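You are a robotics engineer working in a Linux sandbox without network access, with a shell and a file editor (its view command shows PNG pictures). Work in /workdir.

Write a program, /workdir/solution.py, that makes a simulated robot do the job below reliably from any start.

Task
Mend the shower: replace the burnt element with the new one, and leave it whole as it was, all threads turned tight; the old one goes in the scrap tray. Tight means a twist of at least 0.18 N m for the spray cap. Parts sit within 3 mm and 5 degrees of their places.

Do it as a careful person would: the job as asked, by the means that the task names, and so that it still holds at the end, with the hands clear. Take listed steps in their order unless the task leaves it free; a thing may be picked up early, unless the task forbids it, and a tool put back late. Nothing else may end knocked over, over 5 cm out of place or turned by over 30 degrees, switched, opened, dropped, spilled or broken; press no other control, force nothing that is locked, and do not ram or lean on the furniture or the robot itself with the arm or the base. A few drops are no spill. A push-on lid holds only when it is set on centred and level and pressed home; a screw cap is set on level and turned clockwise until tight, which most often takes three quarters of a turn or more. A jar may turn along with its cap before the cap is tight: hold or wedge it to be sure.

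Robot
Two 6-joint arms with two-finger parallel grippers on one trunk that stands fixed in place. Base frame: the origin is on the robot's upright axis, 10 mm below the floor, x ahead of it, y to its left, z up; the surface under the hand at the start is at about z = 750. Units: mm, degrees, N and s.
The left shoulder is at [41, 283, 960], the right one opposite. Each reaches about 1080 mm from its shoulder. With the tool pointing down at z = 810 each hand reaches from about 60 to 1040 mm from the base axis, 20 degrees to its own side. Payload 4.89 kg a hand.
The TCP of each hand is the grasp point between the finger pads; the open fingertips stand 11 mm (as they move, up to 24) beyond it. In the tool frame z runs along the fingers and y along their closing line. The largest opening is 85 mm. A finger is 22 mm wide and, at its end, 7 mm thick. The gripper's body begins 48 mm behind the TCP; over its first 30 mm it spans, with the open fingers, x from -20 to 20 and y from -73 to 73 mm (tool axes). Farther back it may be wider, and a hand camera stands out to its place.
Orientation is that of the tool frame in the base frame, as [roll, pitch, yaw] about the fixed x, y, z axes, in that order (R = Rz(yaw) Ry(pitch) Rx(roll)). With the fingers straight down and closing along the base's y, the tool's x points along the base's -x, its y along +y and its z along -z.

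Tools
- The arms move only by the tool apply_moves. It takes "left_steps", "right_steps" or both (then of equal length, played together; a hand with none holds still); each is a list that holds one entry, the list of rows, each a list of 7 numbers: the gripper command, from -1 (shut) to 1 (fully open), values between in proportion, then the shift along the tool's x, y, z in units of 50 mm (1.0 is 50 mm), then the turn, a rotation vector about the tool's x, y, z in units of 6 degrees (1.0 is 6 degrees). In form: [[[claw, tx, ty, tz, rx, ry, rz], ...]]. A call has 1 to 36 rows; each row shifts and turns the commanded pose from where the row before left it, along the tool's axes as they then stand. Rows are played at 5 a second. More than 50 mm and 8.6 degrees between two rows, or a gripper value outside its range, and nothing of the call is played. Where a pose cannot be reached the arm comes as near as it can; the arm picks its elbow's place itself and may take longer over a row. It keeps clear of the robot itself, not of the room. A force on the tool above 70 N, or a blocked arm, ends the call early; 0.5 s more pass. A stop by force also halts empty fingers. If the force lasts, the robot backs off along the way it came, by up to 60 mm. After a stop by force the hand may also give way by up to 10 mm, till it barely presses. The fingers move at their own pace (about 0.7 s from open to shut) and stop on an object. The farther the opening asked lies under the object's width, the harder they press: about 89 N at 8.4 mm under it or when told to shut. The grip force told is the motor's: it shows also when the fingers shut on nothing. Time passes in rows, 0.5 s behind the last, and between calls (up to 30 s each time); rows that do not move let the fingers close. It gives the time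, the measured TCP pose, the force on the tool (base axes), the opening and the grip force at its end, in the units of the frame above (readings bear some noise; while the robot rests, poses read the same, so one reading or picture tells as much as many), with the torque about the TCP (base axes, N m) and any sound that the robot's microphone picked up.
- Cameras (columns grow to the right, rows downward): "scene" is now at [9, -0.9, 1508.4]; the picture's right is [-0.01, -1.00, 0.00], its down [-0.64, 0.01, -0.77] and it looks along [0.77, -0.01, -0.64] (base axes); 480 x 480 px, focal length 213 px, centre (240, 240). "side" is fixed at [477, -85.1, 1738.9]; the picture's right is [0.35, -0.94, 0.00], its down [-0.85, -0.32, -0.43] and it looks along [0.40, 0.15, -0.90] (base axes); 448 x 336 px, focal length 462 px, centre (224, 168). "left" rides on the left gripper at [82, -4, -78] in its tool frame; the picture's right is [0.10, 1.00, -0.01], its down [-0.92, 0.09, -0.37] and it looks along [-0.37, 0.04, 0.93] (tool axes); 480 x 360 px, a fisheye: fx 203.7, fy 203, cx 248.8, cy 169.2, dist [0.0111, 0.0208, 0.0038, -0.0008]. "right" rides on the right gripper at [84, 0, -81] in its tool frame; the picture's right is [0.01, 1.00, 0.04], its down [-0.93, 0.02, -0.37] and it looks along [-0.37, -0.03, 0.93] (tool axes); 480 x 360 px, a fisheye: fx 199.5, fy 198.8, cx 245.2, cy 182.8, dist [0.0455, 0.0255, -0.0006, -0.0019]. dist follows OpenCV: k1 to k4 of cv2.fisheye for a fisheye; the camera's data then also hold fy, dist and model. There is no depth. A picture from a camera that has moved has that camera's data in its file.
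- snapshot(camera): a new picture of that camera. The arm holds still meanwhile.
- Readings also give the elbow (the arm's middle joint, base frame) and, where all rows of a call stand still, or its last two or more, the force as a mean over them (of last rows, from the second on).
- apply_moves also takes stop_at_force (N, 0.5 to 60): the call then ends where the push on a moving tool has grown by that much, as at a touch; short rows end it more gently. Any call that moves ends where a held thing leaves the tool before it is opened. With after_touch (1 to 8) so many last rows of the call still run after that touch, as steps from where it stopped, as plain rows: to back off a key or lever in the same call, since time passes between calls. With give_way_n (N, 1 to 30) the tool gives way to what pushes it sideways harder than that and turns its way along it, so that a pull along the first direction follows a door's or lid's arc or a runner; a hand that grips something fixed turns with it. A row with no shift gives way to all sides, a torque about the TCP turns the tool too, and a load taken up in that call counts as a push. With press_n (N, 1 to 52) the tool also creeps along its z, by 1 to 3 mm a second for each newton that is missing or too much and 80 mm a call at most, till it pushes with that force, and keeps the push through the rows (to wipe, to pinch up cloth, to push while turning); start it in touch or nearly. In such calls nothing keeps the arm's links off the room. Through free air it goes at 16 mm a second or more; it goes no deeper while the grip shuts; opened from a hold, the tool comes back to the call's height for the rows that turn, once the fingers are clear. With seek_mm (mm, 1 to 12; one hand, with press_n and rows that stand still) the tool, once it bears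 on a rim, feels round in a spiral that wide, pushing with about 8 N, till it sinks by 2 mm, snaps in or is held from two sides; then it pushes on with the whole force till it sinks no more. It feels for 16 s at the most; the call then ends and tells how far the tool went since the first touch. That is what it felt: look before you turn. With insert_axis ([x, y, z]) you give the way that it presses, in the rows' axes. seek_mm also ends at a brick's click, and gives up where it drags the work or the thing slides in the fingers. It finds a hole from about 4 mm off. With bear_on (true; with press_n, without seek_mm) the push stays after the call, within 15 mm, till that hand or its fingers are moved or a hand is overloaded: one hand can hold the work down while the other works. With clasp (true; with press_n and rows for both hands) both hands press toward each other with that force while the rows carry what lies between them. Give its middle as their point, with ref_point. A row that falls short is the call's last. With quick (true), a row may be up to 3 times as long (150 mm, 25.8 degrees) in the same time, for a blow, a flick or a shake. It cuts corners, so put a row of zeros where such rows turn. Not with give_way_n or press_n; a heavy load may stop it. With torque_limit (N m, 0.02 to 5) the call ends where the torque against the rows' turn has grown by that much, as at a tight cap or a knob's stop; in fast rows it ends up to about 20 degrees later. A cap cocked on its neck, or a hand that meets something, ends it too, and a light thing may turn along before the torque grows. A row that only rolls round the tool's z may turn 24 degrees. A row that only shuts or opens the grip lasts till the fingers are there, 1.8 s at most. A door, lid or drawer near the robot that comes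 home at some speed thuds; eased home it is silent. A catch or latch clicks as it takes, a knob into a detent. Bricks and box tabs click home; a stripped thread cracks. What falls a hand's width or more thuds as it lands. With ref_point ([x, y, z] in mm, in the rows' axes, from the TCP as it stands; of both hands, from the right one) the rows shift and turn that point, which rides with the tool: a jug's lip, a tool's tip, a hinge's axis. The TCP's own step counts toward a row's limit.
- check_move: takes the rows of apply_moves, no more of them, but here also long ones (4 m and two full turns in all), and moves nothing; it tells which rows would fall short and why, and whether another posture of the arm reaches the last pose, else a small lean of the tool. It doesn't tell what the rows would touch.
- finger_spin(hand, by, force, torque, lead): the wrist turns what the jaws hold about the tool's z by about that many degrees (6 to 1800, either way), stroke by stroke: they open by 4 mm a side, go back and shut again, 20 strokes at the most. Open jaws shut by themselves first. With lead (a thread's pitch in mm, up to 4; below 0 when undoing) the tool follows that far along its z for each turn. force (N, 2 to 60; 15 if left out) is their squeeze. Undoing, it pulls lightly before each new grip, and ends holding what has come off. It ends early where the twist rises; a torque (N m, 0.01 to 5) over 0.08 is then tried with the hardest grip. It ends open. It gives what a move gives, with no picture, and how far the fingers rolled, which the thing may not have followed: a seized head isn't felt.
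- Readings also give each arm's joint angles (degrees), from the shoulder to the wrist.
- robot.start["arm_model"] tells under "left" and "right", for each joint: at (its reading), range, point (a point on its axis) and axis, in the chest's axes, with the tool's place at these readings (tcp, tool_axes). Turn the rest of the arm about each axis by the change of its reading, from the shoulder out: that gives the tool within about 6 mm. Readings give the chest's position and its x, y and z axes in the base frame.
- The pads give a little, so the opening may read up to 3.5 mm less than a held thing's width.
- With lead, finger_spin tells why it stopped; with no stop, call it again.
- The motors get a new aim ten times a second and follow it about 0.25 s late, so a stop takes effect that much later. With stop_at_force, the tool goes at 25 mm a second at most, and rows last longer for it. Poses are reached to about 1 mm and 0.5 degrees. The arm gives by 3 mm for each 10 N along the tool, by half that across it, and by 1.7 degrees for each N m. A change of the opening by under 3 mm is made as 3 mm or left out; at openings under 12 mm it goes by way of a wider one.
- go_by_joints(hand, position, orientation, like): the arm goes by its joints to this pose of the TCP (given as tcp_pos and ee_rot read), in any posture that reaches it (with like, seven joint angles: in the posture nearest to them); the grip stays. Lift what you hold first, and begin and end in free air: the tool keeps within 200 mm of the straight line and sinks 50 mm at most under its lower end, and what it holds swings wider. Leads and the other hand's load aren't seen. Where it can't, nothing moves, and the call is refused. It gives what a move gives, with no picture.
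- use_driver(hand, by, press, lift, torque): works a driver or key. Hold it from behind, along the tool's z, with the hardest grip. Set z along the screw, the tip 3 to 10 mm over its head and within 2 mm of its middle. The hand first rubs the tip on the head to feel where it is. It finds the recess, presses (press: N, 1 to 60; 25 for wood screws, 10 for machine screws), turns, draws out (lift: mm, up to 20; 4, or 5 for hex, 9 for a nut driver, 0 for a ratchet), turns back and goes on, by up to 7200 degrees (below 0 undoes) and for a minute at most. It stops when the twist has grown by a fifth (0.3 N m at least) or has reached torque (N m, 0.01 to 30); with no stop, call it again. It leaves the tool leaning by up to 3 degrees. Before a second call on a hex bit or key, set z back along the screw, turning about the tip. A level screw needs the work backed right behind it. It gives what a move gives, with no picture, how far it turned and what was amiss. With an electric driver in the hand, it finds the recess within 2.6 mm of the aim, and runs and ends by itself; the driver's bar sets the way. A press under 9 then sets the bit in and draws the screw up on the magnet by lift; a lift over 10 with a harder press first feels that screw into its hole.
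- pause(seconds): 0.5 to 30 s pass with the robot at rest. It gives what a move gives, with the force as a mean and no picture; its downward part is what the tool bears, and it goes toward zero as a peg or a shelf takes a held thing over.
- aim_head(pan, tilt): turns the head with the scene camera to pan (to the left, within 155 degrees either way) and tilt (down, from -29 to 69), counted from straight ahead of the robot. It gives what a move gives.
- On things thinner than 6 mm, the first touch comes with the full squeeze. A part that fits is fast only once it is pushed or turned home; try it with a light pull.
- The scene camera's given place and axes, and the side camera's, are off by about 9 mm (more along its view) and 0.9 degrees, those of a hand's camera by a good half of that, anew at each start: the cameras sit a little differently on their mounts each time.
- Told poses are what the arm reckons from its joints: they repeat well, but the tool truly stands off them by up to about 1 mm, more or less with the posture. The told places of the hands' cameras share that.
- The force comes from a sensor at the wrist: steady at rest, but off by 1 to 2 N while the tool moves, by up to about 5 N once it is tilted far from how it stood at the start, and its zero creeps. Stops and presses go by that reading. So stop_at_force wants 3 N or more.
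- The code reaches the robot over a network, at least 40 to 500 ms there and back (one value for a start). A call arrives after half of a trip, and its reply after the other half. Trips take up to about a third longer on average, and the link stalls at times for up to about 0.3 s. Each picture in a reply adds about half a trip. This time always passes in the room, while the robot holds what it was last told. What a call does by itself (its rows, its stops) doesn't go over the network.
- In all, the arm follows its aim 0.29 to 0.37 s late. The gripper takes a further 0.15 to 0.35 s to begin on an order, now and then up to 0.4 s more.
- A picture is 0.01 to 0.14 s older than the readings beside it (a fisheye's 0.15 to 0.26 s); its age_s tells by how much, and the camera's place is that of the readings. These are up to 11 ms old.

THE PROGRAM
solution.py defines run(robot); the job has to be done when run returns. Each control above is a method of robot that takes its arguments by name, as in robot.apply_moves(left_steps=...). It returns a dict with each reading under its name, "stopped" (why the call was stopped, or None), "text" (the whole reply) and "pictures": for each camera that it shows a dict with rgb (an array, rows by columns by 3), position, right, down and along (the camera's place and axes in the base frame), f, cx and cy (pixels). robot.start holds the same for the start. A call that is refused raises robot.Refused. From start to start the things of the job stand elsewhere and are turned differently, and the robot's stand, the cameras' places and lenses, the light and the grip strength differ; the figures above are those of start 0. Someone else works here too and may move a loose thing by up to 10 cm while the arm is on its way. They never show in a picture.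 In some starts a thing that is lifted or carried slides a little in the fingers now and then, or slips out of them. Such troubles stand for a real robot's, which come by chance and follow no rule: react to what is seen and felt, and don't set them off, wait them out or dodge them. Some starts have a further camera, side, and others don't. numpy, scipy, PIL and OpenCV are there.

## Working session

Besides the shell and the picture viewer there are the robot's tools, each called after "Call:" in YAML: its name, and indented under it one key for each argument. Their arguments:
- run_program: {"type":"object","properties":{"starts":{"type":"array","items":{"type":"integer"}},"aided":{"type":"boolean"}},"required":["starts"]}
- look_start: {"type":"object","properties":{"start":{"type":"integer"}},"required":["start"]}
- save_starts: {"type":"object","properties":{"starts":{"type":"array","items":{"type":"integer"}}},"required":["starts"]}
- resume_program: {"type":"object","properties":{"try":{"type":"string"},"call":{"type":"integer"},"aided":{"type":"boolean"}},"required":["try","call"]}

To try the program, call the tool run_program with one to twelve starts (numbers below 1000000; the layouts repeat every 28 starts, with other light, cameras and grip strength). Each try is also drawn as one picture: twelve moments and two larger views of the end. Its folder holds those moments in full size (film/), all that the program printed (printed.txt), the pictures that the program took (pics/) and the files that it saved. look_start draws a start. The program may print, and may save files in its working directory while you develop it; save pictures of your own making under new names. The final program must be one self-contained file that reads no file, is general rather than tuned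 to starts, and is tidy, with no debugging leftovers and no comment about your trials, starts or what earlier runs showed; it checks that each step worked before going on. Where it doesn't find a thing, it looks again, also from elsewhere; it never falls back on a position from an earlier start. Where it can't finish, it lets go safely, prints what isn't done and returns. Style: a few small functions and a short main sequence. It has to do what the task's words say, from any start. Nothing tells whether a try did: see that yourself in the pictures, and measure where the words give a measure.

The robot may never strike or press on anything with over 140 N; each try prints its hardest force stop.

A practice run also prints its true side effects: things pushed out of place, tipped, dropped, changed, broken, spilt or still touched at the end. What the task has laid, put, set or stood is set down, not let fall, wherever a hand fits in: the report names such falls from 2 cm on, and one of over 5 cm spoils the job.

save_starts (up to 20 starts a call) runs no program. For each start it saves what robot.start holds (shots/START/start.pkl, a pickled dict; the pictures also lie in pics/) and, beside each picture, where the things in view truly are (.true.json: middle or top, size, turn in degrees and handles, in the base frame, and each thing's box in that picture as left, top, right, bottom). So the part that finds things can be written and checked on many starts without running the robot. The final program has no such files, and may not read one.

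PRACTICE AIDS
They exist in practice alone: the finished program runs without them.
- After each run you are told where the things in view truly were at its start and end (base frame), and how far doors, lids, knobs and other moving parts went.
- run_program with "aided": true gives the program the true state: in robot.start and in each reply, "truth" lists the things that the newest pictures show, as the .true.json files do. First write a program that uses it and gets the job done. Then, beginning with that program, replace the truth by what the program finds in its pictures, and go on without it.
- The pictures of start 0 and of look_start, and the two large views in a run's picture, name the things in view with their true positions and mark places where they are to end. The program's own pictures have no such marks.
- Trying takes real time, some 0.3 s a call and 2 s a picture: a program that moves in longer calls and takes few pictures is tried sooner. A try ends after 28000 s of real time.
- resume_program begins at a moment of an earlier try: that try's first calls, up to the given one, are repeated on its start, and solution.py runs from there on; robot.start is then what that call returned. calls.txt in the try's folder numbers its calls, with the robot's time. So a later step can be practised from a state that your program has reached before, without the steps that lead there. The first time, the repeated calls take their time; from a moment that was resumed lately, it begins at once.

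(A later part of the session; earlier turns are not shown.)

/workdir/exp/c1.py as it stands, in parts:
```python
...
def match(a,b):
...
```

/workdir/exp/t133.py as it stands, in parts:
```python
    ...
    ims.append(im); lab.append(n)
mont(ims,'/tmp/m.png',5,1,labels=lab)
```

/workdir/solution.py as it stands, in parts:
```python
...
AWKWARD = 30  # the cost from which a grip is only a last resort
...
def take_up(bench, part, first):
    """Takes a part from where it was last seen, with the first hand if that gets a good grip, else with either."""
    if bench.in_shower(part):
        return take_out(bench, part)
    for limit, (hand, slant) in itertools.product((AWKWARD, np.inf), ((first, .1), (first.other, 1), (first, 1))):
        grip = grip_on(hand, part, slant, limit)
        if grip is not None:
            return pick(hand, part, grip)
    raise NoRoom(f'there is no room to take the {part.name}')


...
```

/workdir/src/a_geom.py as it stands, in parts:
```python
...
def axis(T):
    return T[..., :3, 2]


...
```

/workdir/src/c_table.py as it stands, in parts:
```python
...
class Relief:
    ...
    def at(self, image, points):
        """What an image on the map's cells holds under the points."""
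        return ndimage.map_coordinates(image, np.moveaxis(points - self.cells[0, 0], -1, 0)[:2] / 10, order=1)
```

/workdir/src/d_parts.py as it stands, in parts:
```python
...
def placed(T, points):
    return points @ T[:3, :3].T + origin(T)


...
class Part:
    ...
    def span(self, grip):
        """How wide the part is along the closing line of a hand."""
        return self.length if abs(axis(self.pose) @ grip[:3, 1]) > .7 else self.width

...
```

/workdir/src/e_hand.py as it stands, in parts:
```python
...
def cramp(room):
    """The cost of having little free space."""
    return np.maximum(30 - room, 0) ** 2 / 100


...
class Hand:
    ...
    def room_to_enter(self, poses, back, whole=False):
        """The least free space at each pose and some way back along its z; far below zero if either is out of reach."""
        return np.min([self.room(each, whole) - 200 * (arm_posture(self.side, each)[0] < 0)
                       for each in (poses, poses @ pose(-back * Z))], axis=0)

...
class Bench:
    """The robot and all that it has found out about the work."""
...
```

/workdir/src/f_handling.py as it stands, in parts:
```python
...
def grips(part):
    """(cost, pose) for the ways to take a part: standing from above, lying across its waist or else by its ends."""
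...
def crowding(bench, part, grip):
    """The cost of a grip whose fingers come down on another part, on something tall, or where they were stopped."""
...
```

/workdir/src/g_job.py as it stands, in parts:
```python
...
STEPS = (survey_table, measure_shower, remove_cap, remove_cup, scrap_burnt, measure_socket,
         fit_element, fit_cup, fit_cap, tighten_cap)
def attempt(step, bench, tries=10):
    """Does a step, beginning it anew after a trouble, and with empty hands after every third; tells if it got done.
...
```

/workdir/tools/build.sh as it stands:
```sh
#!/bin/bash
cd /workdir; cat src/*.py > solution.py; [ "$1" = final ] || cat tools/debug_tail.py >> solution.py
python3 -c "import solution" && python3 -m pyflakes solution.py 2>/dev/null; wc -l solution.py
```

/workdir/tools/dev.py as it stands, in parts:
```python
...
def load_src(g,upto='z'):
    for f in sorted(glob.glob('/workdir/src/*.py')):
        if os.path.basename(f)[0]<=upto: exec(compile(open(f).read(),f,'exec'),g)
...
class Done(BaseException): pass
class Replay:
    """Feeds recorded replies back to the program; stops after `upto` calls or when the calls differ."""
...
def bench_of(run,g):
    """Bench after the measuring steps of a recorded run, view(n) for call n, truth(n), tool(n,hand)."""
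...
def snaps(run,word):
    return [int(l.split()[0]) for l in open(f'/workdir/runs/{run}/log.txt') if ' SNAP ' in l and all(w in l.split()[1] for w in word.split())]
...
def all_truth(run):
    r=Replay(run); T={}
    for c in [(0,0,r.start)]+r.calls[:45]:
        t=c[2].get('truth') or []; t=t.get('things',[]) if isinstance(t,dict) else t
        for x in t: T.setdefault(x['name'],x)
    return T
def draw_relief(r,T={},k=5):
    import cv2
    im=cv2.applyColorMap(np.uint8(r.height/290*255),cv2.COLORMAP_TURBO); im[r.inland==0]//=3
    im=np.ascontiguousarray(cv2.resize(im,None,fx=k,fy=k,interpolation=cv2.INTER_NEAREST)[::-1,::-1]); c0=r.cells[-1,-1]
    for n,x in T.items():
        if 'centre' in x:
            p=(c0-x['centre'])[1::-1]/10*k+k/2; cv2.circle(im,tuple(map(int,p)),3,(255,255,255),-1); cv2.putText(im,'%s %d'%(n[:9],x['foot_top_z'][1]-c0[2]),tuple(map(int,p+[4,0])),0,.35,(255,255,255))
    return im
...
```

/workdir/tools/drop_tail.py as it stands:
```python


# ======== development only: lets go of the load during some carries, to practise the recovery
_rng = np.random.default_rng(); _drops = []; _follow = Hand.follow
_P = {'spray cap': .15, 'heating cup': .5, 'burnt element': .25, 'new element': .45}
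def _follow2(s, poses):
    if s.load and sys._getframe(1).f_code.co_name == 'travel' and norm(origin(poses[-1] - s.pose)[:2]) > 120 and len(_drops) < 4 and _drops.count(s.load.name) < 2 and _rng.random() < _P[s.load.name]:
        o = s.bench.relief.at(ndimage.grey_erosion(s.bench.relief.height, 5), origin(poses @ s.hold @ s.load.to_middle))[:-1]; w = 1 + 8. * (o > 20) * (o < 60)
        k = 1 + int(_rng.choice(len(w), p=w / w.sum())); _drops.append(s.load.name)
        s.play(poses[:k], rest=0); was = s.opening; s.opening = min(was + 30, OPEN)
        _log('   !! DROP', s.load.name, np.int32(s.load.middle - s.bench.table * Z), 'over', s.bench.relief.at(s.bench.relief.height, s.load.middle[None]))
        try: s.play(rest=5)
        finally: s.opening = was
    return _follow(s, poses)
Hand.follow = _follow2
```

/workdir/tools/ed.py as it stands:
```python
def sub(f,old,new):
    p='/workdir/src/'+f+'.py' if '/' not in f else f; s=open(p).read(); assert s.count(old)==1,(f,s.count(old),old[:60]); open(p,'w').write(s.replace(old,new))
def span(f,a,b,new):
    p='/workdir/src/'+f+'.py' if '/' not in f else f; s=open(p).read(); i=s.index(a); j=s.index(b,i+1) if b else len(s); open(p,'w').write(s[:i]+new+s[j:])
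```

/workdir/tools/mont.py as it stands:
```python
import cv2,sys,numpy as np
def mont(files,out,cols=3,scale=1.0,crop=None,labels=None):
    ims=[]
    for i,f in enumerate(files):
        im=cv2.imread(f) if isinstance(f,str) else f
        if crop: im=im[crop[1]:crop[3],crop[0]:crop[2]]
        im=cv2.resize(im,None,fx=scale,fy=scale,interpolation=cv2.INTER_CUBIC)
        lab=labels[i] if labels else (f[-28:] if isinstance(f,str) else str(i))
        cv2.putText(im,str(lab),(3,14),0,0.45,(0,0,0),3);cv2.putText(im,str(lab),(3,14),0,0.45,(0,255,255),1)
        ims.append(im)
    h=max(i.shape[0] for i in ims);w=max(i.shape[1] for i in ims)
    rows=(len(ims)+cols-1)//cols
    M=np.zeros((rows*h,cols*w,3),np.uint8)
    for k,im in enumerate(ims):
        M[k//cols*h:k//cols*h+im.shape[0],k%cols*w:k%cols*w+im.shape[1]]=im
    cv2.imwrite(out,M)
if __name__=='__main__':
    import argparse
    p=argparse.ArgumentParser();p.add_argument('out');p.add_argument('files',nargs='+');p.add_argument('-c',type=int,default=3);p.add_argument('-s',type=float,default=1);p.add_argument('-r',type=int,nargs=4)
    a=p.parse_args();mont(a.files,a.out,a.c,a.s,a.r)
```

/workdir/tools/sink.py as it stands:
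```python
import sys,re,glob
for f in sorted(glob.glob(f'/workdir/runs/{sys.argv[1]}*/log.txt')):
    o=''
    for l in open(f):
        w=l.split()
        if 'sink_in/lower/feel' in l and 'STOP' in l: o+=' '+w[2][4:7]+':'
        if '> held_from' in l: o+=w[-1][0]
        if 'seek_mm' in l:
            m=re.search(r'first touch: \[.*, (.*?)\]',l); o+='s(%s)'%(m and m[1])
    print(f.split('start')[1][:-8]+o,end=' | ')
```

```bash
cd /workdir && echo ---136; grep -B8 'new element slipped' runs/041_start136/log.txt | sed -E 's/fit_element.//; s/ +/ /g; s/the commanded.*//' | cut -c1-230; echo ---60; grep -E 'fit_element/(sink_in|press_home)|fit_cup/sink_in/(lower|held)|fit_cup/sink_in [LR]|SLID' runs/041_start60/log.txt | grep -v SNAP | sed -E 's/ +/ /g; s/\((right|left) hand\): the force on the tool changed[^[]*//; s/.stop_at_force.: //' | cut -c1-330 | head -26; echo ---29; grep -E 'find new|locate/look_for/look_at SNAP.*new' runs/041_start29/log.txt | sed -E 's/ +/ /g; s/fit_element.fetch.locate.look_for.look_at//; s/SNAP (right|left) .*(new eleme[^;]*).*/\1 \2/' | cut -c1-100 | sed -n 4,30p
```

```text
---136
181 t436 fetch/take_up/pick/take/feel L 10 {'stop_at_force': 5} [719.2 66.5 775.3] [-179.6 0. -110.1] F [-0.2 -0.7 -0.4] Tz 0.01 w 38.0 g 0.1 
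182 t438 fetch/take_up/pick/take/move L 3 [718.4 66.8 775.4] [ 179.9 0. -110.1] F [ 0.1 -0.6 -0.3] Tz 0.02 w 38.0 g 0.3 
183 t440 fetch/take_up/pick/take/grasp/jaws L 3 [718.5 66.7 775.5] [ 179.9 0. -110.1] F [ 0. -1. 0.1] Tz 0.01 w 22.8 g 17.0 
184 t441 fetch/take_up/pick/draw_back/move L 4 [718.1 67. 825.4] [ 179.9 0. -110.1] F [-0.3 -1.4 -0.5] Tz 0.0 w 22.8 g 17.3 
185 t443 fetch/take_up/pick/draw_back/move L 3 [719.3 66.6 825.2] [ 179.9 0. -110.1] F [-0.3 -1.3 -0.6] Tz -0.01 w 22.8 g 17.0 
 > meeting_place [665. 100. 843.5] yaw -30
186 t450 fetch/hand_over/bring/travel L 29 [669.7 108.5 853. ] [180. 45.2 60. ] F [-0.1 -2.3 0.3] Tz -0.14 w 18.8 g 0.0 STOP row 27 (left hand): the held thing left the tool; 
 !! SLID new element left [-2.5 0.1 13.2] 92 -> [-63.9 83.1 192. ] 95 at 186 fetch/hand_over/bring/travel
TROUBLE fetch/hand_over/bring/travel/read the new element slipped out of the fingers
---60
188 t460 fit_element/sink_in/bring/travel/rest/travel R 22 [ 459.6 -470.2 1123.7] [-180. 0.1 180. ] F [ 0.3 -0.3 0. ] Tz -0.01 w 85.2 g 0.0 
189 t461 fit_element/sink_in/bring/travel/rest/travel R 3 [ 460.5 -470. 1125.7] [-180. 0.1 180. ] F [ 0.4 -0.5 0. ] Tz -0.01 w 85.2 g 0.1 
190 t467 fit_element/sink_in/bring/travel L 24 [853. 35.6 893. ] [-176. -0.5 112.3] F [ 0.2 -1.3 -0.7] Tz -0.01 w 21.2 g 89.2 
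191 t469 fit_element/sink_in/bring/travel L 3 [851.6 36.7 892.8] [-176. -0.5 112.3] F [ 0.1 -0.4 -0.6] Tz 0.0 w 21.2 g 89.5 
193 t471 fit_element/sink_in/bring/move L 3 [852.7 35.9 893.1] [-177. -0.3 112.8] F [ 0. -0.9 -0.5] Tz -0.01 w 21.2 g 89.8 
194 t472 fit_element/sink_in/bring/move L 3 [851.7 35.5 892.2] [-177.6 -0.7 112.3] F [-0.3 -0.8 -0.4] Tz 0.0 w 21.2 g 89.8 
195 t475 fit_element/sink_in/lower/feel L 7 {4.0} [851.4 35.6 871. ] [-177. -0.3 112.3] F [-0.1 -0.5 -0.2] Tz 0.01 w 21.2 g 89.5 
196 t479 fit_element/sink_in/lower/feel L 27 {4.0} [852.6 36. 854.7] [-177.1 -0.7 112.9] F [-0.4 -0.4 0.2] Tz 0.02 w 21.2 g 89.5 STOP row 18 
197 t481 fit_element/sink_in/held_from_sides/feel L 6 {5} [853. 36.4 855. ] [-176.5 -0.7 113.1] F [-0.1 -1. -0.5] Tz 0.0 w 21.2 g 89.1 STOP row 6 
198 t483 fit_element/sink_in/held_from_sides/feel L 7 {5} [852.1 35.4 855.1] [-177.7 -0.5 113.2] F [ 0.7 -0.9 -0.5] Tz -0.02 w 21.2 g 89.6 STOP row 7 
199 t484 fit_element/sink_in/held_from_sides/move L 3 [852.5 36.3 854.8] [-177.2 -0.6 112.8] F [ 0.9 -0.8 -0.8] Tz 0.05 w 21.2 g 89.7 
209 t509 fit_element/press_home/jaws L 3 [850.6 36.7 888.9] [180. 0.1 90.1] F [ 0.1 -0.5 -0.3] Tz 0.01 w 0.0 g 74.2 
210 t514 fit_element/press_home/travel L 16 [851.1 35.4 877.1] [179.9 -0.2 179.9] F [-0.2 -0.2 -0.3] Tz 0.0 w 0.0 g 73.7 
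211 t515 fit_element/press_home/travel L 3 [850.4 36.3 878.2] [179.8 0.3 179.9] F [ 0.1 -0.7 -0.6] Tz 0.01 w 0.0 g 74.5 
212 t518 fit_element/press_home/feel L 19 {4.0} [850.8 36.1 869. ] [179.9 -0.1 179.9] F [ 0.9 -0.9 1. ] Tz 0.01 w 0.0 g 82.8 STOP row 11 
213 t521 fit_element/press_home/feel L 33 {20} [850.9 35.9 867.9] [179.9 -0.1 179.9] F [-0.1 -0.4 1.9] Tz 0.0 w 0.0 g 82.5 STOP row 12 ['heard: snap']
214 t523 fit_element/press_home/draw_back/move L 3 [850.6 36.2 887.4] [179.9 -0.1 179.9] F [ 0.2 -0.8 -0.6] Tz 0.0 w 0.0 g 73.3 
215 t524 fit_element/press_home/draw_back/move L 3 [850.6 36.2 887.4] [179.9 -0.2 179.9] F [ 0.1 -0.5 -0.8] Tz 0.0 w 0.0 g 73.1 
 !! SLID heating cup left [-1.4 0.6 14. ] 0 -> [-1.9 0.1 9.5] 0 at 230 fit_cup/sink_in/bring/travel
232 t564 fit_cup/sink_in/lower/feel L 13 {4.0} [850.9 36.3 853.3] [ 179.8 0.6 -179.7] F [ 0.4 -0.9 -0.4] Tz 0.01 w 34.0 g 33.6 
233 t567 fit_cup/sink_in/lower/feel L 26 {4.0} [851.3 36.1 845.7] [-179.7 0.7 -179.7] F [ 0.4 -1.1 -0.1] Tz 0.01 w 34.0 g 33.6 STOP row 10 
234 t569 fit_cup/sink_in/held_from_sides/feel L 6 {5} [850.1 36.8 845.9] [-179.4 0.5 -179.8] F [ 0.3 -1.5 -0.5] Tz 0.02 w 34.0 g 34.5 STOP row 6 
235 t571 fit_cup/sink_in/held_from_sides/feel L 7 {5} [850.9 31.9 845.9] [-179.4 0.5 -179.8] F [ 0.7 -0.2 -0.6] Tz -0.01 w 34.0 g 34.1 
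236 t573 fit_cup/sink_in/held_from_sides/move L 3 [851.6 36.6 845.8] [-180. 1. -179.8] F [ 0.8 -1.1 -0.7] Tz 0.0 w 34.0 g 34.2 
237 t574 fit_cup/sink_in/held_from_sides/move L 3 [851.9 35.5 845.8] [-179.9 0.5 -179.3] F [ 0.5 -0.3 -0.6] Tz 0.0 w 34.0 g 34.3 
238 t581 fit_cup/sink_in L 10 {'press_n': 8, 'seek_mm': 4} [848.2 35.3 834.8] [ 179.7 0.6 -178.9] F [ 0.8 -0.4 1.3] Tz 0.0 w 34.0 g 34.1 STOP row 10 (left hand): it sank and bears again, or is held from two sides; the commanded pose is now the measured one ['the left tool went since the first touch: [-3.8, 0.0, -11.0]', 'heard: 
---29
123  right new eleme [918, -390, 749] y-164 t92
 > find new element 0.77 mid [ 917.9 -388.9 749.4] ax[-3. 87. 0.]
139  right new eleme [943, -374, 749] y-177 t92
 > find new element 0.82 mid [ 942.5 -373.5 749.4] ax[-3.1 86.9 0. ]
142  right new eleme [943, -374, 749] y-177 t92
 > find new element 0.81 mid [ 942.7 -373.2 749.4] ax[-2.5 87.5 0. ]
145  right new eleme [943, -374, 749] y-177 t92
153  right new eleme [943, -374, 749] y-177 t92
 > find new element 0.81 mid [ 942.5 -373.2 749.4] ax[-3.2 86.8 0. ]
156  right new eleme [943, -374, 749] y-177 t92
166  right new eleme [943, -374, 749] y-177 t92
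 > find new element 0.80 mid [ 942.5 -373.3 749.4] ax[-2.9 87.1 0. ]
169  right new eleme [943, -374, 749] y-177 t92
186  right new eleme [920, -371, 764] y-93 t180
 > find new element 0.40 mid [ 803.9 -422.3 764.2] ax[ 0. 0. -90.]
190  right new eleme [920, -371, 764] y-93 t180
 > find new element 0.33 mid [ 864.7 -293.8 749.4] ax[-70.3 -19.7 0. ]
194  right new eleme [920, -371, 764] y-93 t180
 > find new element 0.33 mid [ 842.1 -305. 749.4] ax[-88.1 -1.9 0. ]
198  right new eleme [920, -371, 764] y-93 t180
 > find new element 0.38 mid [ 882.3 -306.9 749.4] ax[ -3.3 -86.7 0. ]
201  right new eleme [920, -371, 764] y-93 t180
 > find new element 0.65 mid [ 918.9 -371.1 764.2] ax[ 0. 0. -90.]
204  right new eleme [920, -371, 764] y-93 t180
 > find new element 0.36 mid [ 774. -211.8 749.4] ax[ 68. -22. 0.]
207  right new eleme [920, -371, 764] y-93 t180
 > find new element 0.13 mid [1045.4 -150.8 749.4] ax[ 8. 82. 0.]
```

```bash
cd /workdir && cat > /tmp/p.py <<'E'
import sys; sys.path.insert(0,'tools')
from ed import *
sub('g_job','''    for limit, (hand, slant) in itertools.product((AWKWARD, np.inf), ((first, .1), (first.other, 1), (first, 1))):
''','''    limits = AWKWARD * np.array([1, 2, 4, 8, np.inf])
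    for limit, (hand, slant) in itertools.product(limits, ((first, .1), (first.other, 1), (first, 1))):
''')
E
python3 /tmp/p.py; mv tools/drop_tail.py exp/drop_tail_unused.py; tools/build.sh; grep -c _follow2 solution.py; awk 'length>120' src/*.py
```

```text
1732 solution.py
0
```

Call:
run_program:
  starts: [25,138,140,141,142,143,144,145,146,147,148,149]
  aided: true

```text
start 25: the program ran to its end; ended at 763 s after 316 calls; force stops 0; side effects: none; picture: runs/042_start25/film.png
truly, at the start (base frame, mm): new element middle [764.0, -333.0, 743.0], turned -85.0 degrees; spray cap middle [838.0, -166.0, 839.0], turned -96.0 degrees; scrap top [852.0, 94.0, 734.0], turned -87.0 degrees; hair cream tub middle [649.0, -496.0, 806.0], turned -57.0 degrees
truly, at the end (base frame, mm): heating cup middle [630.0, -50.0, 759.0], turned -96.0 degrees; new element middle [764.0, -333.0, 743.0], turned -85.0 degrees; spray cap middle [601.0, -230.0, 763.0], turned 21.0 degrees; burnt element middle [847.0, 87.0, 747.0], turned 73.0 degrees; scrap top [852.0, 94.0, 734.0], turned -87.0 degrees; hair cream tub middle [649.0, -496.0, 806.0], turned -57.0 degrees
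Trying to plug the new element in: the fingers did not get around the new element.
Trying to plug the new element in: the fingers did not get around the new element.
Trying to plug the new element in: the fingers did not get around the new element.
Trying to plug the new element in: the fingers did not get around the new element.
Trying to plug the new element in: the fingers did not get around the new element.
Trying to plug the new element in: the fingers did not get around the new element.
Trying to plug the new element in: the fingers did not get around the new element.
Trying to plug the new element in: the fingers did not get around the new element.
Trying to plug the new element in: the fingers did not get around the new element.
Trying to plug the new element in: the fingers did not get around the new element.
Not done: plug the new element in, put the heating cup back, screw the spray cap on, turn the spray cap tight
calls 316 real 522 s cpu 60 s

start 138: the program ran to its end; ended at 687 s after 295 calls; force stops 0; side effects: none; picture: runs/042_start138/film.png
truly, at the start (base frame, mm): new element middle [780.0, -55.0, 756.0], turned -58.0 degrees; spray cap middle [839.0, 151.0, 843.0], turned 13.0 degrees; scrap top [758.0, 397.0, 748.0], turned -68.0 degrees; glued pipe middle [593.0, 276.0, 799.0], turned -148.0 degrees; citric acid beaker middle [563.0, 626.0, 789.0], turned -85.0 degrees; scrap tray middle [758.0, 397.0, 758.0], turned -68.0 degrees
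truly, at the end (base frame, mm): new element middle [839.0, 151.0, 831.0], turned -79.0 degrees; spray cap middle [839.0, 151.0, 842.0], turned 86.0 degrees; burnt element middle [768.0, 391.0, 760.0], turned 173.0 degrees; scrap top [758.0, 397.0, 748.0], turned -68.0 degrees; citric acid beaker middle [563.0, 626.0, 789.0], turned -85.0 degrees; glued pipe middle [593.0, 276.0, 799.0], turned -148.0 degrees
The shower is mended.
calls 295 real 555 s cpu 55 s

start 140: the program ran to its end; ended at 846 s after 301 calls; force stops 0; side effects: none; picture: runs/042_start140/film.png
truly, at the start (base frame, mm): new element middle [802.0, -133.0, 762.0], turned -89.0 degrees; spray cap middle [856.0, 72.0, 856.0], turned -61.0 degrees; scrap top [847.0, 329.0, 754.0], turned -89.0 degrees; hand torch middle [651.0, 218.0, 833.0], turned -32.0 degrees
truly, at the end (base frame, mm): new element middle [856.0, 72.0, 844.0], turned -84.0 degrees; spray cap middle [856.0, 72.0, 856.0], turned 43.0 degrees; burnt element middle [849.0, 334.0, 767.0], turned 48.0 degrees; scrap top [847.0, 329.0, 754.0], turned -89.0 degrees; hand torch middle [651.0, 218.0, 833.0], turned -32.0 degrees
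The shower is mended.
calls 301 real 622 s cpu 54 s

start 141: the program ran to its end; ended at 1032 s after 422 calls; force stops 0; side effects: none; picture: runs/042_start141/film.png
truly, at the start (base frame, mm): new element middle [918.0, -391.0, 749.0], turned -164.0 degrees; spray cap middle [850.0, -167.0, 837.0], turned 74.0 degrees; scrap top [909.0, 98.0, 741.0], turned -99.0 degrees; hand soap bottle middle [746.0, -42.0, 864.0], turned 52.0 degrees; wooden block middle [768.0, -427.0, 747.0], turned -48.0 degrees
truly, at the end (base frame, mm): heating cup middle [850.0, -167.0, 832.0], turned -144.0 degrees; new element middle [850.0, -167.0, 824.0], turned -99.0 degrees; spray cap middle [850.0, -167.0, 835.0], turned -10.0 degrees; burnt element middle [909.0, 100.0, 753.0], turned 82.0 degrees; scrap top [909.0, 98.0, 741.0], turned -99.0 degrees
Trying to put the heating cup back: the heating cup is no longer where it was.
Trying to put the heating cup back: the heating cup slipped out of the fingers.
The shower is mended.
calls 422 real 763 s cpu 75 s

start 142: the program ran to its end; ended at 1134 s after 414 calls; force stops 0; side effects: none; picture: runs/042_start142/film.png
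truly, at the start (base frame, mm): new element middle [762.0, -205.0, 749.0], turned -77.0 degrees; spray cap middle [851.0, -123.0, 846.0], turned 25.0 degrees; scrap top [802.0, 157.0, 740.0], turned -88.0 degrees; dish soap bottle middle [683.0, -345.0, 833.0], turned 67.0 degrees; glued pipe middle [639.0, -50.0, 790.0], turned 29.0 degrees
truly, at the end (base frame, mm): heating cup middle [851.0, -125.0, 841.0], turned -84.0 degrees; new element middle [851.0, -123.0, 833.0], turned 96.0 degrees; spray cap middle [851.0, -123.0, 845.0], turned -38.0 degrees; burnt element middle [808.0, 163.0, 753.0], turned 70.0 degrees; scrap top [803.0, 157.0, 740.0], turned -88.0 degrees; dish soap bottle middle [683.0, -345.0, 833.0], turned 67.0 degrees
Trying to plug the new element in: the new element did not go down into its seat.
Trying to put the heating cup back: the heating cup is no longer where it was.
The shower is mended.
calls 414 real 842 s cpu 73 s

start 143: the program ran to its end; ended at 735 s after 314 calls; force stops 0; side effects: none; picture: runs/042_start143/film.png
truly, at the start (base frame, mm): new element middle [782.0, -312.0, 759.0], turned 8.0 degrees; spray cap middle [852.0, 10.0, 851.0], turned -96.0 degrees; scrap top [870.0, 285.0, 751.0], turned -106.0 degrees; hair cream tub middle [647.0, 474.0, 822.0], turned 177.0 degrees
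truly, at the end (base frame, mm): new element middle [852.0, 10.0, 839.0], turned -96.0 degrees; spray cap middle [852.0, 10.0, 851.0], turned -15.0 degrees; burnt element middle [873.0, 274.0, 764.0], turned 172.0 degrees; scrap top [870.0, 285.0, 751.0], turned -106.0 degrees; hair cream tub middle [647.0, 474.0, 822.0], turned 177.0 degrees
Trying to plug the new element in: the new element slipped out of the fingers.
The shower is mended.
calls 314 real 565 s cpu 54 s

start 144: the program ran to its end; ended at 779 s after 318 calls; force stops 0; side effects: none; picture: runs/042_start144/film.png
truly, at the start (base frame, mm): new element middle [814.0, -220.0, 744.0], turned -162.0 degrees; spray cap middle [851.0, 36.0, 829.0], turned -87.0 degrees; scrap top [813.0, 313.0, 737.0], turned -89.0 degrees; hand torch middle [646.0, 128.0, 816.0], turned 102.0 degrees; hand soap bottle middle [665.0, -311.0, 860.0], turned -98.0 degrees; hair cream tub middle [681.0, -99.0, 808.0], turned 177.0 degrees
truly, at the end (base frame, mm): new element middle [851.0, 36.0, 818.0], turned -85.0 degrees; spray cap middle [851.0, 36.0, 829.0], turned -33.0 degrees; burnt element middle [813.0, 322.0, 748.0], turned 8.0 degrees; scrap top [813.0, 313.0, 737.0], turned -89.0 degrees; hand soap bottle middle [665.0, -311.0, 860.0], turned -98.0 degrees
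The shower is mended.
calls 318 real 596 s cpu 57 s

start 145: the program ran to its end; ended at 1315 s after 575 calls; force stops 0; side effects: none; picture: runs/042_start145/film.png
truly, at the start (base frame, mm): new element middle [886.0, -274.0, 742.0], turned -108.0 degrees; spray cap middle [816.0, 52.0, 827.0], turned 1.0 degrees; scrap top [802.0, 333.0, 735.0], turned -99.0 degrees; citric acid beaker middle [688.0, -71.0, 776.0], turned 43.0 degrees; scrap tray middle [802.0, 333.0, 745.0], turned -99.0 degrees; wooden block middle [852.0, -171.0, 740.0], turned -73.0 degrees
truly, at the end (base frame, mm): new element middle [817.0, 52.0, 815.0], turned 93.0 degrees; spray cap middle [816.0, 52.0, 826.0], turned 119.0 degrees; burnt element middle [796.0, 338.0, 746.0], turned 69.0 degrees; scrap top [802.0, 333.0, 735.0], turned -99.0 degrees
Trying to put the heating cup back: the new element came loose under the cup.
Trying to put the heating cup back: the new element did not go down into its seat.
Trying to put the heating cup back: the heating cup did not go down into its seat.
Trying to put the heating cup back: the heating cup did not go down into its seat.
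The shower is mended.
calls 575 real 1024 s cpu 78 s

start 146: the program ran to its end; ended at 747 s after 299 calls; force stops 0; side effects: none; picture: runs/042_start146/film.png
truly, at the start (base frame, mm): new element middle [736.0, -211.0, 746.0], turned -76.0 degrees; spray cap middle [849.0, -148.0, 834.0], turned 45.0 degrees; scrap top [902.0, 110.0, 738.0], turned -94.0 degrees; wooden block middle [814.0, -415.0, 743.0], turned -71.0 degrees
truly, at the end (base frame, mm): heating cup middle [850.0, -148.0, 830.0], turned -105.0 degrees; new element middle [849.0, -148.0, 822.0], turned 78.0 degrees; spray cap middle [849.0, -148.0, 833.0], turned 59.0 degrees; burnt element middle [896.0, 120.0, 750.0], turned 88.0 degrees; scrap top [902.0, 111.0, 738.0], turned -94.0 degrees
The shower is mended.
calls 299 real 602 s cpu 55 s

start 147: the program ran to its end; ended at 998 s after 376 calls; force stops 0; side effects: none; picture: runs/042_start147/film.png
truly, at the start (base frame, mm): new element middle [802.0, -202.0, 756.0], turned -91.0 degrees; spray cap middle [857.0, -33.0, 844.0], turned 117.0 degrees; scrap top [944.0, 210.0, 748.0], turned -102.0 degrees; citric acid beaker middle [678.0, 80.0, 790.0], turned 144.0 degrees; wooden block middle [742.0, -244.0, 754.0], turned -53.0 degrees
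truly, at the end (base frame, mm): heating cup middle [857.0, -32.0, 838.0], turned -106.0 degrees; new element middle [857.0, -33.0, 831.0], turned 72.0 degrees; spray cap middle [857.0, -33.0, 842.0], turned 40.0 degrees; burnt element middle [945.0, 213.0, 760.0], turned -97.0 degrees; scrap top [944.0, 210.0, 748.0], turned -102.0 degrees
Trying to pull the burnt element out and lay it in the scrap tray: the burnt element slipped out of the fingers.
Trying to pull the burnt element out and lay it in the scrap tray: the burnt element slipped out of the fingers.
The shower is mended.
calls 376 real 728 s cpu 67 s

start 148: the program ran to its end; ended at 766 s after 308 calls; force stops 0; side effects: none; picture: runs/042_start148/film.png
truly, at the start (base frame, mm): new element middle [792.0, 131.0, 752.0], turned 0.0 degrees; spray cap middle [871.0, 206.0, 841.0], turned 0.0 degrees; scrap top [793.0, 443.0, 744.0], turned -92.0 degrees; glued pipe middle [635.0, 326.0, 796.0], turned 80.0 degrees; scrap tray middle [793.0, 443.0, 755.0], turned -92.0 degrees; dish soap bottle middle [669.0, 187.0, 838.0], turned -126.0 degrees
truly, at the end (base frame, mm): new element middle [871.0, 206.0, 829.0], turned -77.0 degrees; spray cap middle [871.0, 206.0, 841.0], turned 157.0 degrees; burnt element middle [784.0, 440.0, 756.0], turned 70.0 degrees; scrap top [793.0, 443.0, 744.0], turned -92.0 degrees; glued pipe middle [635.0, 326.0, 796.0], turned 80.0 degrees
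The shower is mended.
calls 308 real 611 s cpu 55 s

start 149: the program ran to its end; ended at 828 s after 335 calls; force stops 0; side effects: none; picture: runs/042_start149/film.png
truly, at the start (base frame, mm): new element middle [964.0, -338.0, 756.0], turned 41.0 degrees; spray cap middle [901.0, -140.0, 845.0], turned -20.0 degrees; scrap top [930.0, 128.0, 748.0], turned -81.0 degrees; dish soap bottle middle [742.0, -331.0, 841.0], turned -113.0 degrees
truly, at the end (base frame, mm): heating cup middle [902.0, -139.0, 841.0], turned -102.0 degrees; new element middle [901.0, -140.0, 833.0], turned 84.0 degrees; spray cap middle [901.0, -140.0, 845.0], turned 82.0 degrees; burnt element middle [934.0, 128.0, 760.0], turned 91.0 degrees; scrap top [931.0, 128.0, 748.0], turned -81.0 degrees; dish soap bottle middle [742.0, -331.0, 841.0], turned -113.0 degrees
The shower is mended.
calls 335 real 628 s cpu 57 s
```

```bash
cd /workdir; python3 tools/drops.py 042; python3 tools/sink.py 042; echo; grep -E 'grip_on.*span [0-9]' runs/042_start25/log.txt | cut -c1-100 | head -5; ls -d runs/*start25 runs/*start53 runs/*start81 runs/*start109; cat > exp/t25.py <<'E'
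import sys; sys.path.insert(0,'tools')
from dev import *
load_src(globals())
r=Replay('042_start25'); b=Bench(r)
def take_up(bench,part,first):
    if part is not bench.new: return _t(bench,part,first)
    raise Done()
g={}; load_src(g); _t=type(take_up)(g['take_up'].__code__,globals())
try:
    for s in STEPS: attempt(s,b)
except Done: print('at',r.n)
e=b.new; print(e.middle,axis(e.pose))
for h in b.hands:
    G=grips(e); room=h.room_to_enter(np.array([T for c,T in G]),55)
    for end in (0,1):
        o=[(round(c+cramp(m)),round(c),round(m),round(crowding(b,e,T)),b.relief.at(b.relief.height,placed(T,(e.span(T)/2+18)*np.array([Y,-Y]))).round()) for (c,T),m in zip(G,room) if (e.span(T)>40)==end]
        print(h.name,end,sorted(o,key=lambda x:x[0])[:2])
im=draw_relief(b.relief,all_truth('042_start25'),8)[250:700,600:1250]
bb,view,truth,tool=bench_of('042_start25',globals())
mont([im,view(snaps('042_start25','fit_element pick')[0]).rgb[:,:,::-1].copy()],'/tmp/m.png',2)
E
python3 exp/t25.py
```

```text
141 REAL cup h88 d34 z19
143 REAL new h76 d5 z13
147 REAL bur h76 d56 z11, REAL bur h95 d193 z11
138 ele:T cup:T cap:T | 140 ele:Fs(-0.2) cup:T cap:T | 141 ele:Fs(-7.1) cup:Fs(0.2) cap:T | 142 ele:TT ele:T cup:Fs(-0.1) cap:T | 143 ele:T cup:T cap:T | 144 ele:T cup:T cap:T | 145 ele:T cup:Fs('heard: pop')Fs(-10.5) cup:TT cup:T cup:Fs(-0.2)Fs(-1.1) cup:Fs(-3.4)T cup:Fs(-12.9) cap:T | 146 ele:T cup:T cap:T | 147 ele:Fs('heard: snap') cup:Fs(-0.1) cap:T | 148 ele:Fs(0.1) cup:T cap:T | 149 ele:T cup:T cap:T | 25 | 
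   > grip_on left (0.1, np.float64(30.0)) [ 753.8 -327.9  761.6] ax[ 24.  -13.6 -62. ] span 24
   > grip_on left (0.1, np.float64(120.0)) [ 754.  -328.5  761.6] ax[ 24.  -13.6 -62. ] span 24
   > grip_on left (0.1, np.float64(240.0)) [ 753.9 -328.6  761.6] ax[ 24.  -13.6 -62. ] span 24
   > grip_on right (1, np.float64(60.0)) [ 762.6 -326.2  759.5] ax[ -0. -24. -66.] span 60
   > grip_on left (0.1, np.float64(240.0)) [ 754.  -328.7  761.6] ax[ 24.  -13.6 -62. ] span 24
runs/018_start25
runs/020_start25
runs/023_start53
runs/033_start81
runs/034_start81
runs/036_start109
runs/041_start25
runs/041_start53
runs/042_start25
at 134
[ 763.38 -332.92  743.16] [-0.99  0.1   0.  ]
left 0 [(9, 8, 23, 0, array([25., 25.])), (10, 10, 27, 0, array([25., 25.]))]
left 1 [(652, 39, -218, 0, array([25., 25.])), (652, 39, -218, 0, array([25., 25.]))]
right 0 [(14, 9, 7, 0, array([25., 25.])), (14, 11, 11, 0, array([25., 25.]))]
right 1 [(49, 36, -6, 0, array([25., 25.])), (53, 36, -11, 0, array([25., 25.]))]
```

View /tmp/m.png

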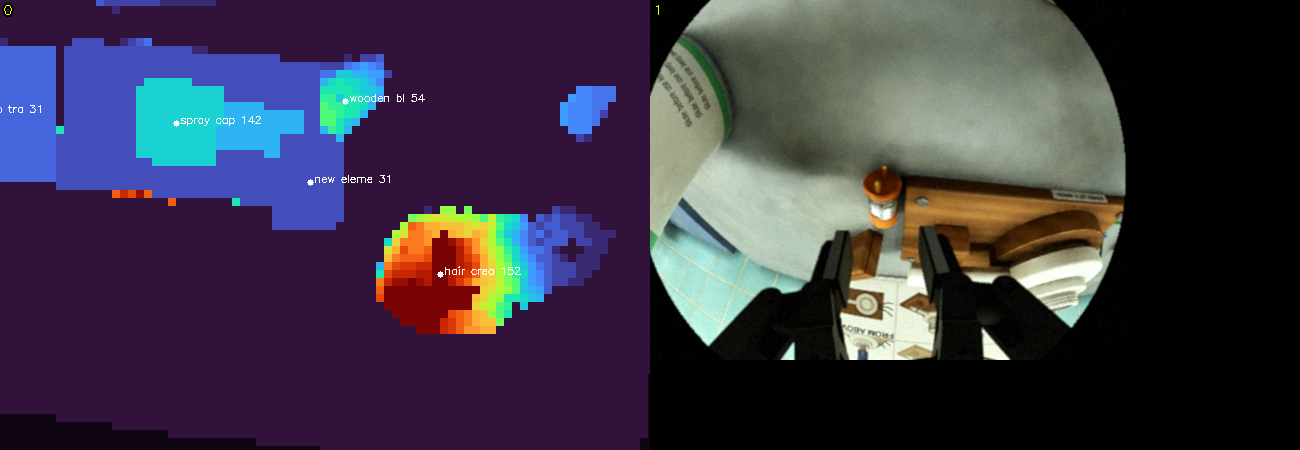

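```bash
cd /workdir && f() { sed -E 's/fit_element.fetch.(take_up.)?//; s/\((right|left) hand.*//; s/.stop_at_force.: //; s/ +/ /g' | cut -c1-150; }; grep -E 'grip_on.*span [0-9]' runs/042_start25/log.txt | sed 's/np.float64//' | f | tail -7; grep -E 'fit_element.*pick/(take/)?(feel|grasp/jaws) R' runs/042_start25/log.txt | f | head -8; echo; grep -E 'fit_element.*pick/(take/)?(feel|grasp/jaws)' runs/020_start25/log.txt | f | head -8; echo; echo 145; grep -E 'fit_cup/(sink_in/(lower|held)|sink_in [LR]|fetch.*grasp/jaws)|SLID|TROUBLE' runs/042_start145/log.txt | grep -v 'sides/move' | sed -E 's/fit_cup.//; s/\((right|left) hand\)[^[]*//; s/.stop_at_force.: //; s/ +/ /g; s/Tz.* g [0-9.]+//; s/the left tool went since the first//' | cut -c1-190 | head -44
```

```text
 > grip_on right (1, (60.0)) [ 762.6 -326.2 759.5] ax[ -0. -24. -66.] span 60
 > grip_on left (0.1, (240.0)) [ 754. -328.7 761.6] ax[ 24. -13.6 -62. ] span 24
 > grip_on right (1, (240.0)) [ 762.3 -326.2 759.5] ax[ -0. -24. -66.] span 60
 > grip_on right (1, (240.0)) [ 762.7 -326.5 759.5] ax[ -0. -24. -66.] span 60
 > grip_on left (0.1, (inf)) [ 754.3 -328.5 761.6] ax[ 24. -13.6 -62. ] span 24
 > grip_on left (0.1, (inf)) [ 754. -328.5 761.6] ax[ 24. -13.6 -62. ] span 24
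 > grip_on left (0.1, (inf)) [ 754.1 -328.4 761.5] ax[ 24. -13.6 -62. ] span 24
197 t502 pick/feel R 7 {4.0} [ 761.9 -311.6 791.4] [-176.6 -24.1 -98. ] F [ 0.8 -1. -0.4] Tz -0.02 w 74.0 g 0.0 
199 t504 pick/feel R 2 {4.0} [ 762.7 -312.6 791.5] [-176.6 -23.6 -98.6] F [ 0.5 -0.5 -0.5] Tz 0.0 w 74.0 g 0.1 
200 t506 pick/take/feel R 10 {5} [ 762.8 -323.6 766.7] [-176.4 -23.6 -98.1] F [ 1.1 -1. 0.4] Tz -0.03 w 74.0 g 0.0 STOP row 9 
203 t510 pick/take/feel R 4 {5} [ 762.9 -322.3 769.6] [-176.3 -23.9 -98.1] F [ 0.4 -1.1 0. ] Tz -0.01 w 65.2 g 0.0 STOP row 3 
230 t572 pick/feel R 6 {4.0} [ 762.5 -311.7 791.5] [-176.3 -23.8 -98.5] F [ 1.6 -1.5 -0.6] Tz -0.04 w 74.0 g 0.1 
232 t573 pick/feel R 2 {4.0} [ 762.3 -312.7 791.4] [-176.9 -23.8 -97.8] F [ 1. -1.5 -0.4] Tz -0.01 w 74.0 g 0.0 
233 t576 pick/take/feel R 10 {5} [ 762.4 -323.7 767.1] [-176.7 -23.8 -98.3] F [ 0.4 -1.1 0.2] Tz 0.0 w 74.4 g 0.2 STOP row 9 
237 t581 pick/take/feel R 4 {5} [ 762. -322.9 769.8] [-176.4 -23.8 -98.5] F [ 0.6 -1.7 0.4] Tz -0.02 w 65.2 g 0.1 STOP row 3 

170 t402 pick/take/feel L 10 {5} [ 749.4 -325.3 774.4] [-166.6 24.6 178.6] F [ 0.4 -0.4 -0.8] Tz -0.02 w 38.4 g 0.1 STOP row 8 
173 t406 pick/take/feel L 6 {5} [ 749.8 -325.2 774.1] [-166.6 24.6 178.1] F [-0.2 -0.1 -0.4] Tz -0.02 w 29.1 g 0.1 STOP row 3 
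189 t438 pick/take/feel R 10 {5} [ 761.8 -330.8 759. ] [-175.2 -6.5 -98.6] F [-0.6 -0.8 0.6] Tz 0.05 w 74.0 g 0.0 
192 t443 pick/take/grasp/jaws R 3 [ 761.4 -331.1 759.6] [-175.3 -6.1 -98.1] F [-0.4 -0.5 3. ] Tz 0.02 w 59.2 g 19.7 
217 t490 pick/take/feel L 10 {5} [624.6 9.3 755.9] [-179.7 0. -170. ] F [ 0.4 -0.2 -0.4] Tz 0.0 w 38.4 g 0.1 
220 t495 pick/take/grasp/jaws L 3 [625.6 9.1 756.2] [-179.7 -0.1 -169.5] F [ 0.1 -0.6 0.1] Tz 0.01 w 22.4 g 19.5 

145
224 t520 fetch/take_up/pick/take/grasp/jaws L 3 [597.6 131. 769. ] [180. 0. 179.9] F [ 0.1 -1.1 -0.4]  
229 t532 sink_in/lower/feel L 13 {4.0} [815.9 51.3 849.7] [ 179.8 0. -179.8] F [ 0. -1.7 -0.5]  
230 t534 sink_in/lower/feel L 26 {4.0} [816. 51.3 846.7] [ 179.8 0. -179.8] F [-0.1 -0.9 0. ]  STOP row 7 
231 t536 sink_in/held_from_sides/feel L 6 {5} [816.1 55.1 846.5] [ 179.8 0. -179.8] F [-1.7 -2.6 -0.6]  
234 t554 sink_in L 10 {'press_n': 8, 'seek_mm': 4} [821.5 51.2 842.9] [ 179.5 -0.3 -179.1] F [-0.5 -2. 0.7]  STOP row 10 [' touch: [4.7, 0.0, -3.7]', 'heard: pop']
 !! SLID heating cup left [-3.2 0.1 12.7] 0 -> [ 0.5 -0.3 8.9] 0 at 234 sink_in
235 t556 sink_in/held_from_sides/feel L 6 {5} [821.1 55.3 843.2] [ 179.5 -0.5 -179.1] F [-2.6 -2.6 -0.7]  
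238 t566 sink_in L 10 {'press_n': 8, 'seek_mm': 4} [819.2 52.5 832.7] [-179.9 -0.6 -179.7] F [-0.3 -0.8 1.1]  STOP row 10 [' touch: [-1.9, 1.6, -10.5]']
TROUBLE the new element came loose under the cup
TROUBLE fit_element/sink_in the new element did not go down into its seat
418 t943 fetch/take_up/pick/take/grasp/jaws L 3 [597.1 130.2 768.8] [179.9 0.4 179.8] F [-0.3 -1.6 -0.8]  
421 t952 sink_in/lower/feel L 13 {4.0} [815.6 52.1 850.4] [ 179.9 0.4 -179.7] F [ 0.2 -1.7 0. ]  
422 t954 sink_in/lower/feel L 27 {4.0} [815.7 52. 846.5] [ 179.9 0.4 -179.7] F [ 0.3 -1.9 0.7]  STOP row 7 
423 t956 sink_in/held_from_sides/feel L 6 {5} [815.3 55.3 846.5] [ 179.9 0.4 -179.7] F [ 0. -2.5 -0.6]  
426 t963 sink_in L 10 {'press_n': 8, 'seek_mm': 4} [816.7 52.2 846.1] [ 179.8 0.8 -179.6] F [-0.8 0. -0.4]  STOP row 10 [' touch: [0.3, -0.1, -0.2]']
427 t965 sink_in/held_from_sides/feel L 6 {5} [816.1 54.7 846.5] [-179.9 0.7 -179.5] F [-2.7 -4.9 -0.6]  
430 t980 sink_in L 10 {'press_n': 8, 'seek_mm': 4} [818.1 50.4 845.2] [-179.7 0.8 -178.5] F [-1.4 -0.7 0.2]  STOP row 10 [' touch: [0.9, -2.2, -1.1]']
TROUBLE sink_in the heating cup did not go down into its seat
452 t1027 fetch/take_up/pick/take/grasp/jaws L 3 [599. 129.1 769.6] [-179.8 -0.1 179.8] F [-0.5 -1.3 -1.1]  
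456 t1037 sink_in/lower/feel L 13 {4.0} [816.1 51.5 852.2] [180. 0. 179.8] F [ 0.6 -1.3 -0.8]  
457 t1039 sink_in/lower/feel L 27 {4.0} [816. 51.5 847.2] [180. 0. 179.8] F [ 0. -0.7 0. ]  STOP row 7 
458 t1041 sink_in/held_from_sides/feel L 6 {5} [815.7 55.2 847.1] [180. 0. 179.8] F [-0.2 -1.4 -0.5]  
461 t1056 sink_in L 10 {'press_n': 8, 'seek_mm': 4} [812.1 52.7 843.8] [-178.6 0.4 176.5] F [ 0. 0.6 -0.7]  STOP row 10 [' touch: [-3.7, -0.1, -3.4]']
462 t1058 sink_in/held_from_sides/feel L 6 {5} [812.3 53.1 843.9] [-178.2 0.3 176.4] F [-0.7 -1.4 -0.7]  STOP row 5 
463 t1059 sink_in/held_from_sides/feel L 6 {5} [812.4 52.3 844. ] [-179.2 0.1 176.4] F [-0.4 -0.4 -0.4]  STOP row 6 
TROUBLE sink_in the heating cup did not go down into its seat
485 t1100 fetch/take_up/pick/take/grasp/jaws L 3 [603.1 129.9 769.4] [-179.9 -0.1 -179.9] F [ 0.2 -0.8 -0.4]  
489 t1110 sink_in/lower/feel L 13 {4.0} [816. 51.8 851.1] [-179.9 -0.1 179.6] F [ 0. -0.9 -0.9]  
490 t1112 sink_in/lower/feel L 27 {4.0} [816. 51.8 847.4] [-179.9 -0.1 179.6] F [ 0. -1.2 -0.5]  STOP row 7 
491 t1114 sink_in/held_from_sides/feel L 6 {5} [815.8 55.3 847.3] [-179.8 -0.1 179.6] F [-0.4 -4.3 -0.6]  
494 t1128 sink_in L 10 {'press_n': 8, 'seek_mm': 4} [813.6 51.5 834.2] [ 179.8 -0.6 -179.4] F [ 0.3 -0.7 0.2]  STOP row 10 [' touch: [-2.7, -0.8, -12.9]']
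```

```bash
cd /workdir && cat > exp/t_cupoff.py <<'E'
# error of the estimates of a standing cup or cap: from right above (find) and at the pick (fit), along base x and y
import re,glob,numpy as np
np.set_printoptions(suppress=True,precision=2)
for name,key,step in (('heating cup','heating c','fit_cup'),('spray cap','spray cap','fit_cap')):
    E=[]
    for f in sorted(glob.glob('runs/03[2-9]*/log.txt')+glob.glob('runs/04*/log.txt')):
        t=a=b=None
        for l in open(f):
            m=re.search(key+r' \[(.*?)\] y\S+ t(\d+)',l)
            if ' SNAP ' in l and m: t=np.array(eval(m[1]),float) if m[2]=='0' else None; w=l.split()[1]
            m=re.match(r' +> (find|fit) '+name+r' \S+ mid \[(.*?)\]',l)
            if m and t is not None:
                p=np.array(m[2].split(),float)-t
                if m[1]=='find': a=p
                elif w.endswith('pick'): b=p
            if step+'/fetch/take_up/pick/take/grasp/jaws' in l and t is not None and a is not None and b is not None: E.append(np.r_[a,b]); a=b=None
    E=np.array(E); print(name,len(E),'mean',E.mean(0),'std',E.std(0),'max',abs(E).max(0))
E
python3 exp/t_cupoff.py; grep -E 'fit_element/(sink_in/(lower|held)|sink_in [LR])|SLID|TROUBLE|> (inspect|measure_el)' runs/042_start142/log.txt | sed -E 's/fit_element.//; s/\((right|left) hand\)[^[]*//; s/.stop_at_force.: //; s/ +/ /g; s/Tz.* g [0-9.]+//' | cut -c1-150 | grep -v sides | head -18
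```

```text
heating cup 129 mean [ 0.08 -0.02  0.26 -0.76  0.35  0.21] std [0.48 0.54 0.77 0.77 0.87 0.8 ] max [1.6 1.8 2.3 3.7 2.2 2.3]
spray cap 96 mean [-0.02  0.    0.15 -0.03 -0.01 -0.7 ] std [0.5  0.5  1.43 0.47 0.42 0.88] max [1.4 1.9 7.1 1.2 1.5 3. ]
 > inspect [-31.9 0.3 20.6] ax[89.2 0.5 0.7]
 > inspect [ 1.3 -0.2 11. ] ax[ 0.1 -1.7 88.3]
 > inspect [ 2.4 -0.4 9.9] ax[ 0.9 -1.8 88. ]
 > measure_element [ 2.4 -0.4 9.9] ax[ 0.9 -1.8 88. ] roll 118.93273566745205
 > inspect [ 2.4 -0.2 10.7] ax[ 0.9 -1.6 88.1]
189 t534 sink_in/lower/feel R 7 {4.0} [ 852.4 -121.7 889.8] [ 178.3 1. -144.7] F [ 0. -0.1 0.4]  
190 t538 sink_in/lower/feel R 26 {4.0} [ 852.6 -121.7 878.7] [ 178.7 0.8 -144.2] F [ 0.5 -0.8 -0.4]  STOP row 12 
 > inspect [ 2.4 -0.4 9.5] ax[ 0.9 -1.1 88.5]
TROUBLE sink_in the new element did not go down into its seat
 > inspect [-30.9 -0.2 14.1] ax[87.5 -0.5 -2.5]
 > inspect [-31.4 0.4 15.7] ax[86. 0.1 -4. ]
 > inspect [ 0.7 -0.9 9.9] ax[ 0.1 -1.7 88.3]
 > inspect [ 1.6 -0.4 10.4] ax[ 0.1 -2.1 87.9]
 > measure_element [ 1.6 -0.4 10.4] ax[ 0.1 -2.1 87.9] roll 152.8449963117852
 > inspect [ 1.6 -0.3 10.6] ax[ 0.1 -1.5 88.5]
297 t795 sink_in/lower/feel R 7 {4.0} [ 851.5 -121.5 890.4] [ 178.6 0.1 -111. ] F [ 0.1 -0.2 0.6]  
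298 t800 sink_in/lower/feel R 27 {4.0} [ 851.3 -121.6 872.7] [ 178.6 0.1 -110.5] F [ 0.8 -0.2 1.3]  STOP row 19 
TROUBLE fit_cup/fetch/take_up/pick the heating cup is no longer where it was
```

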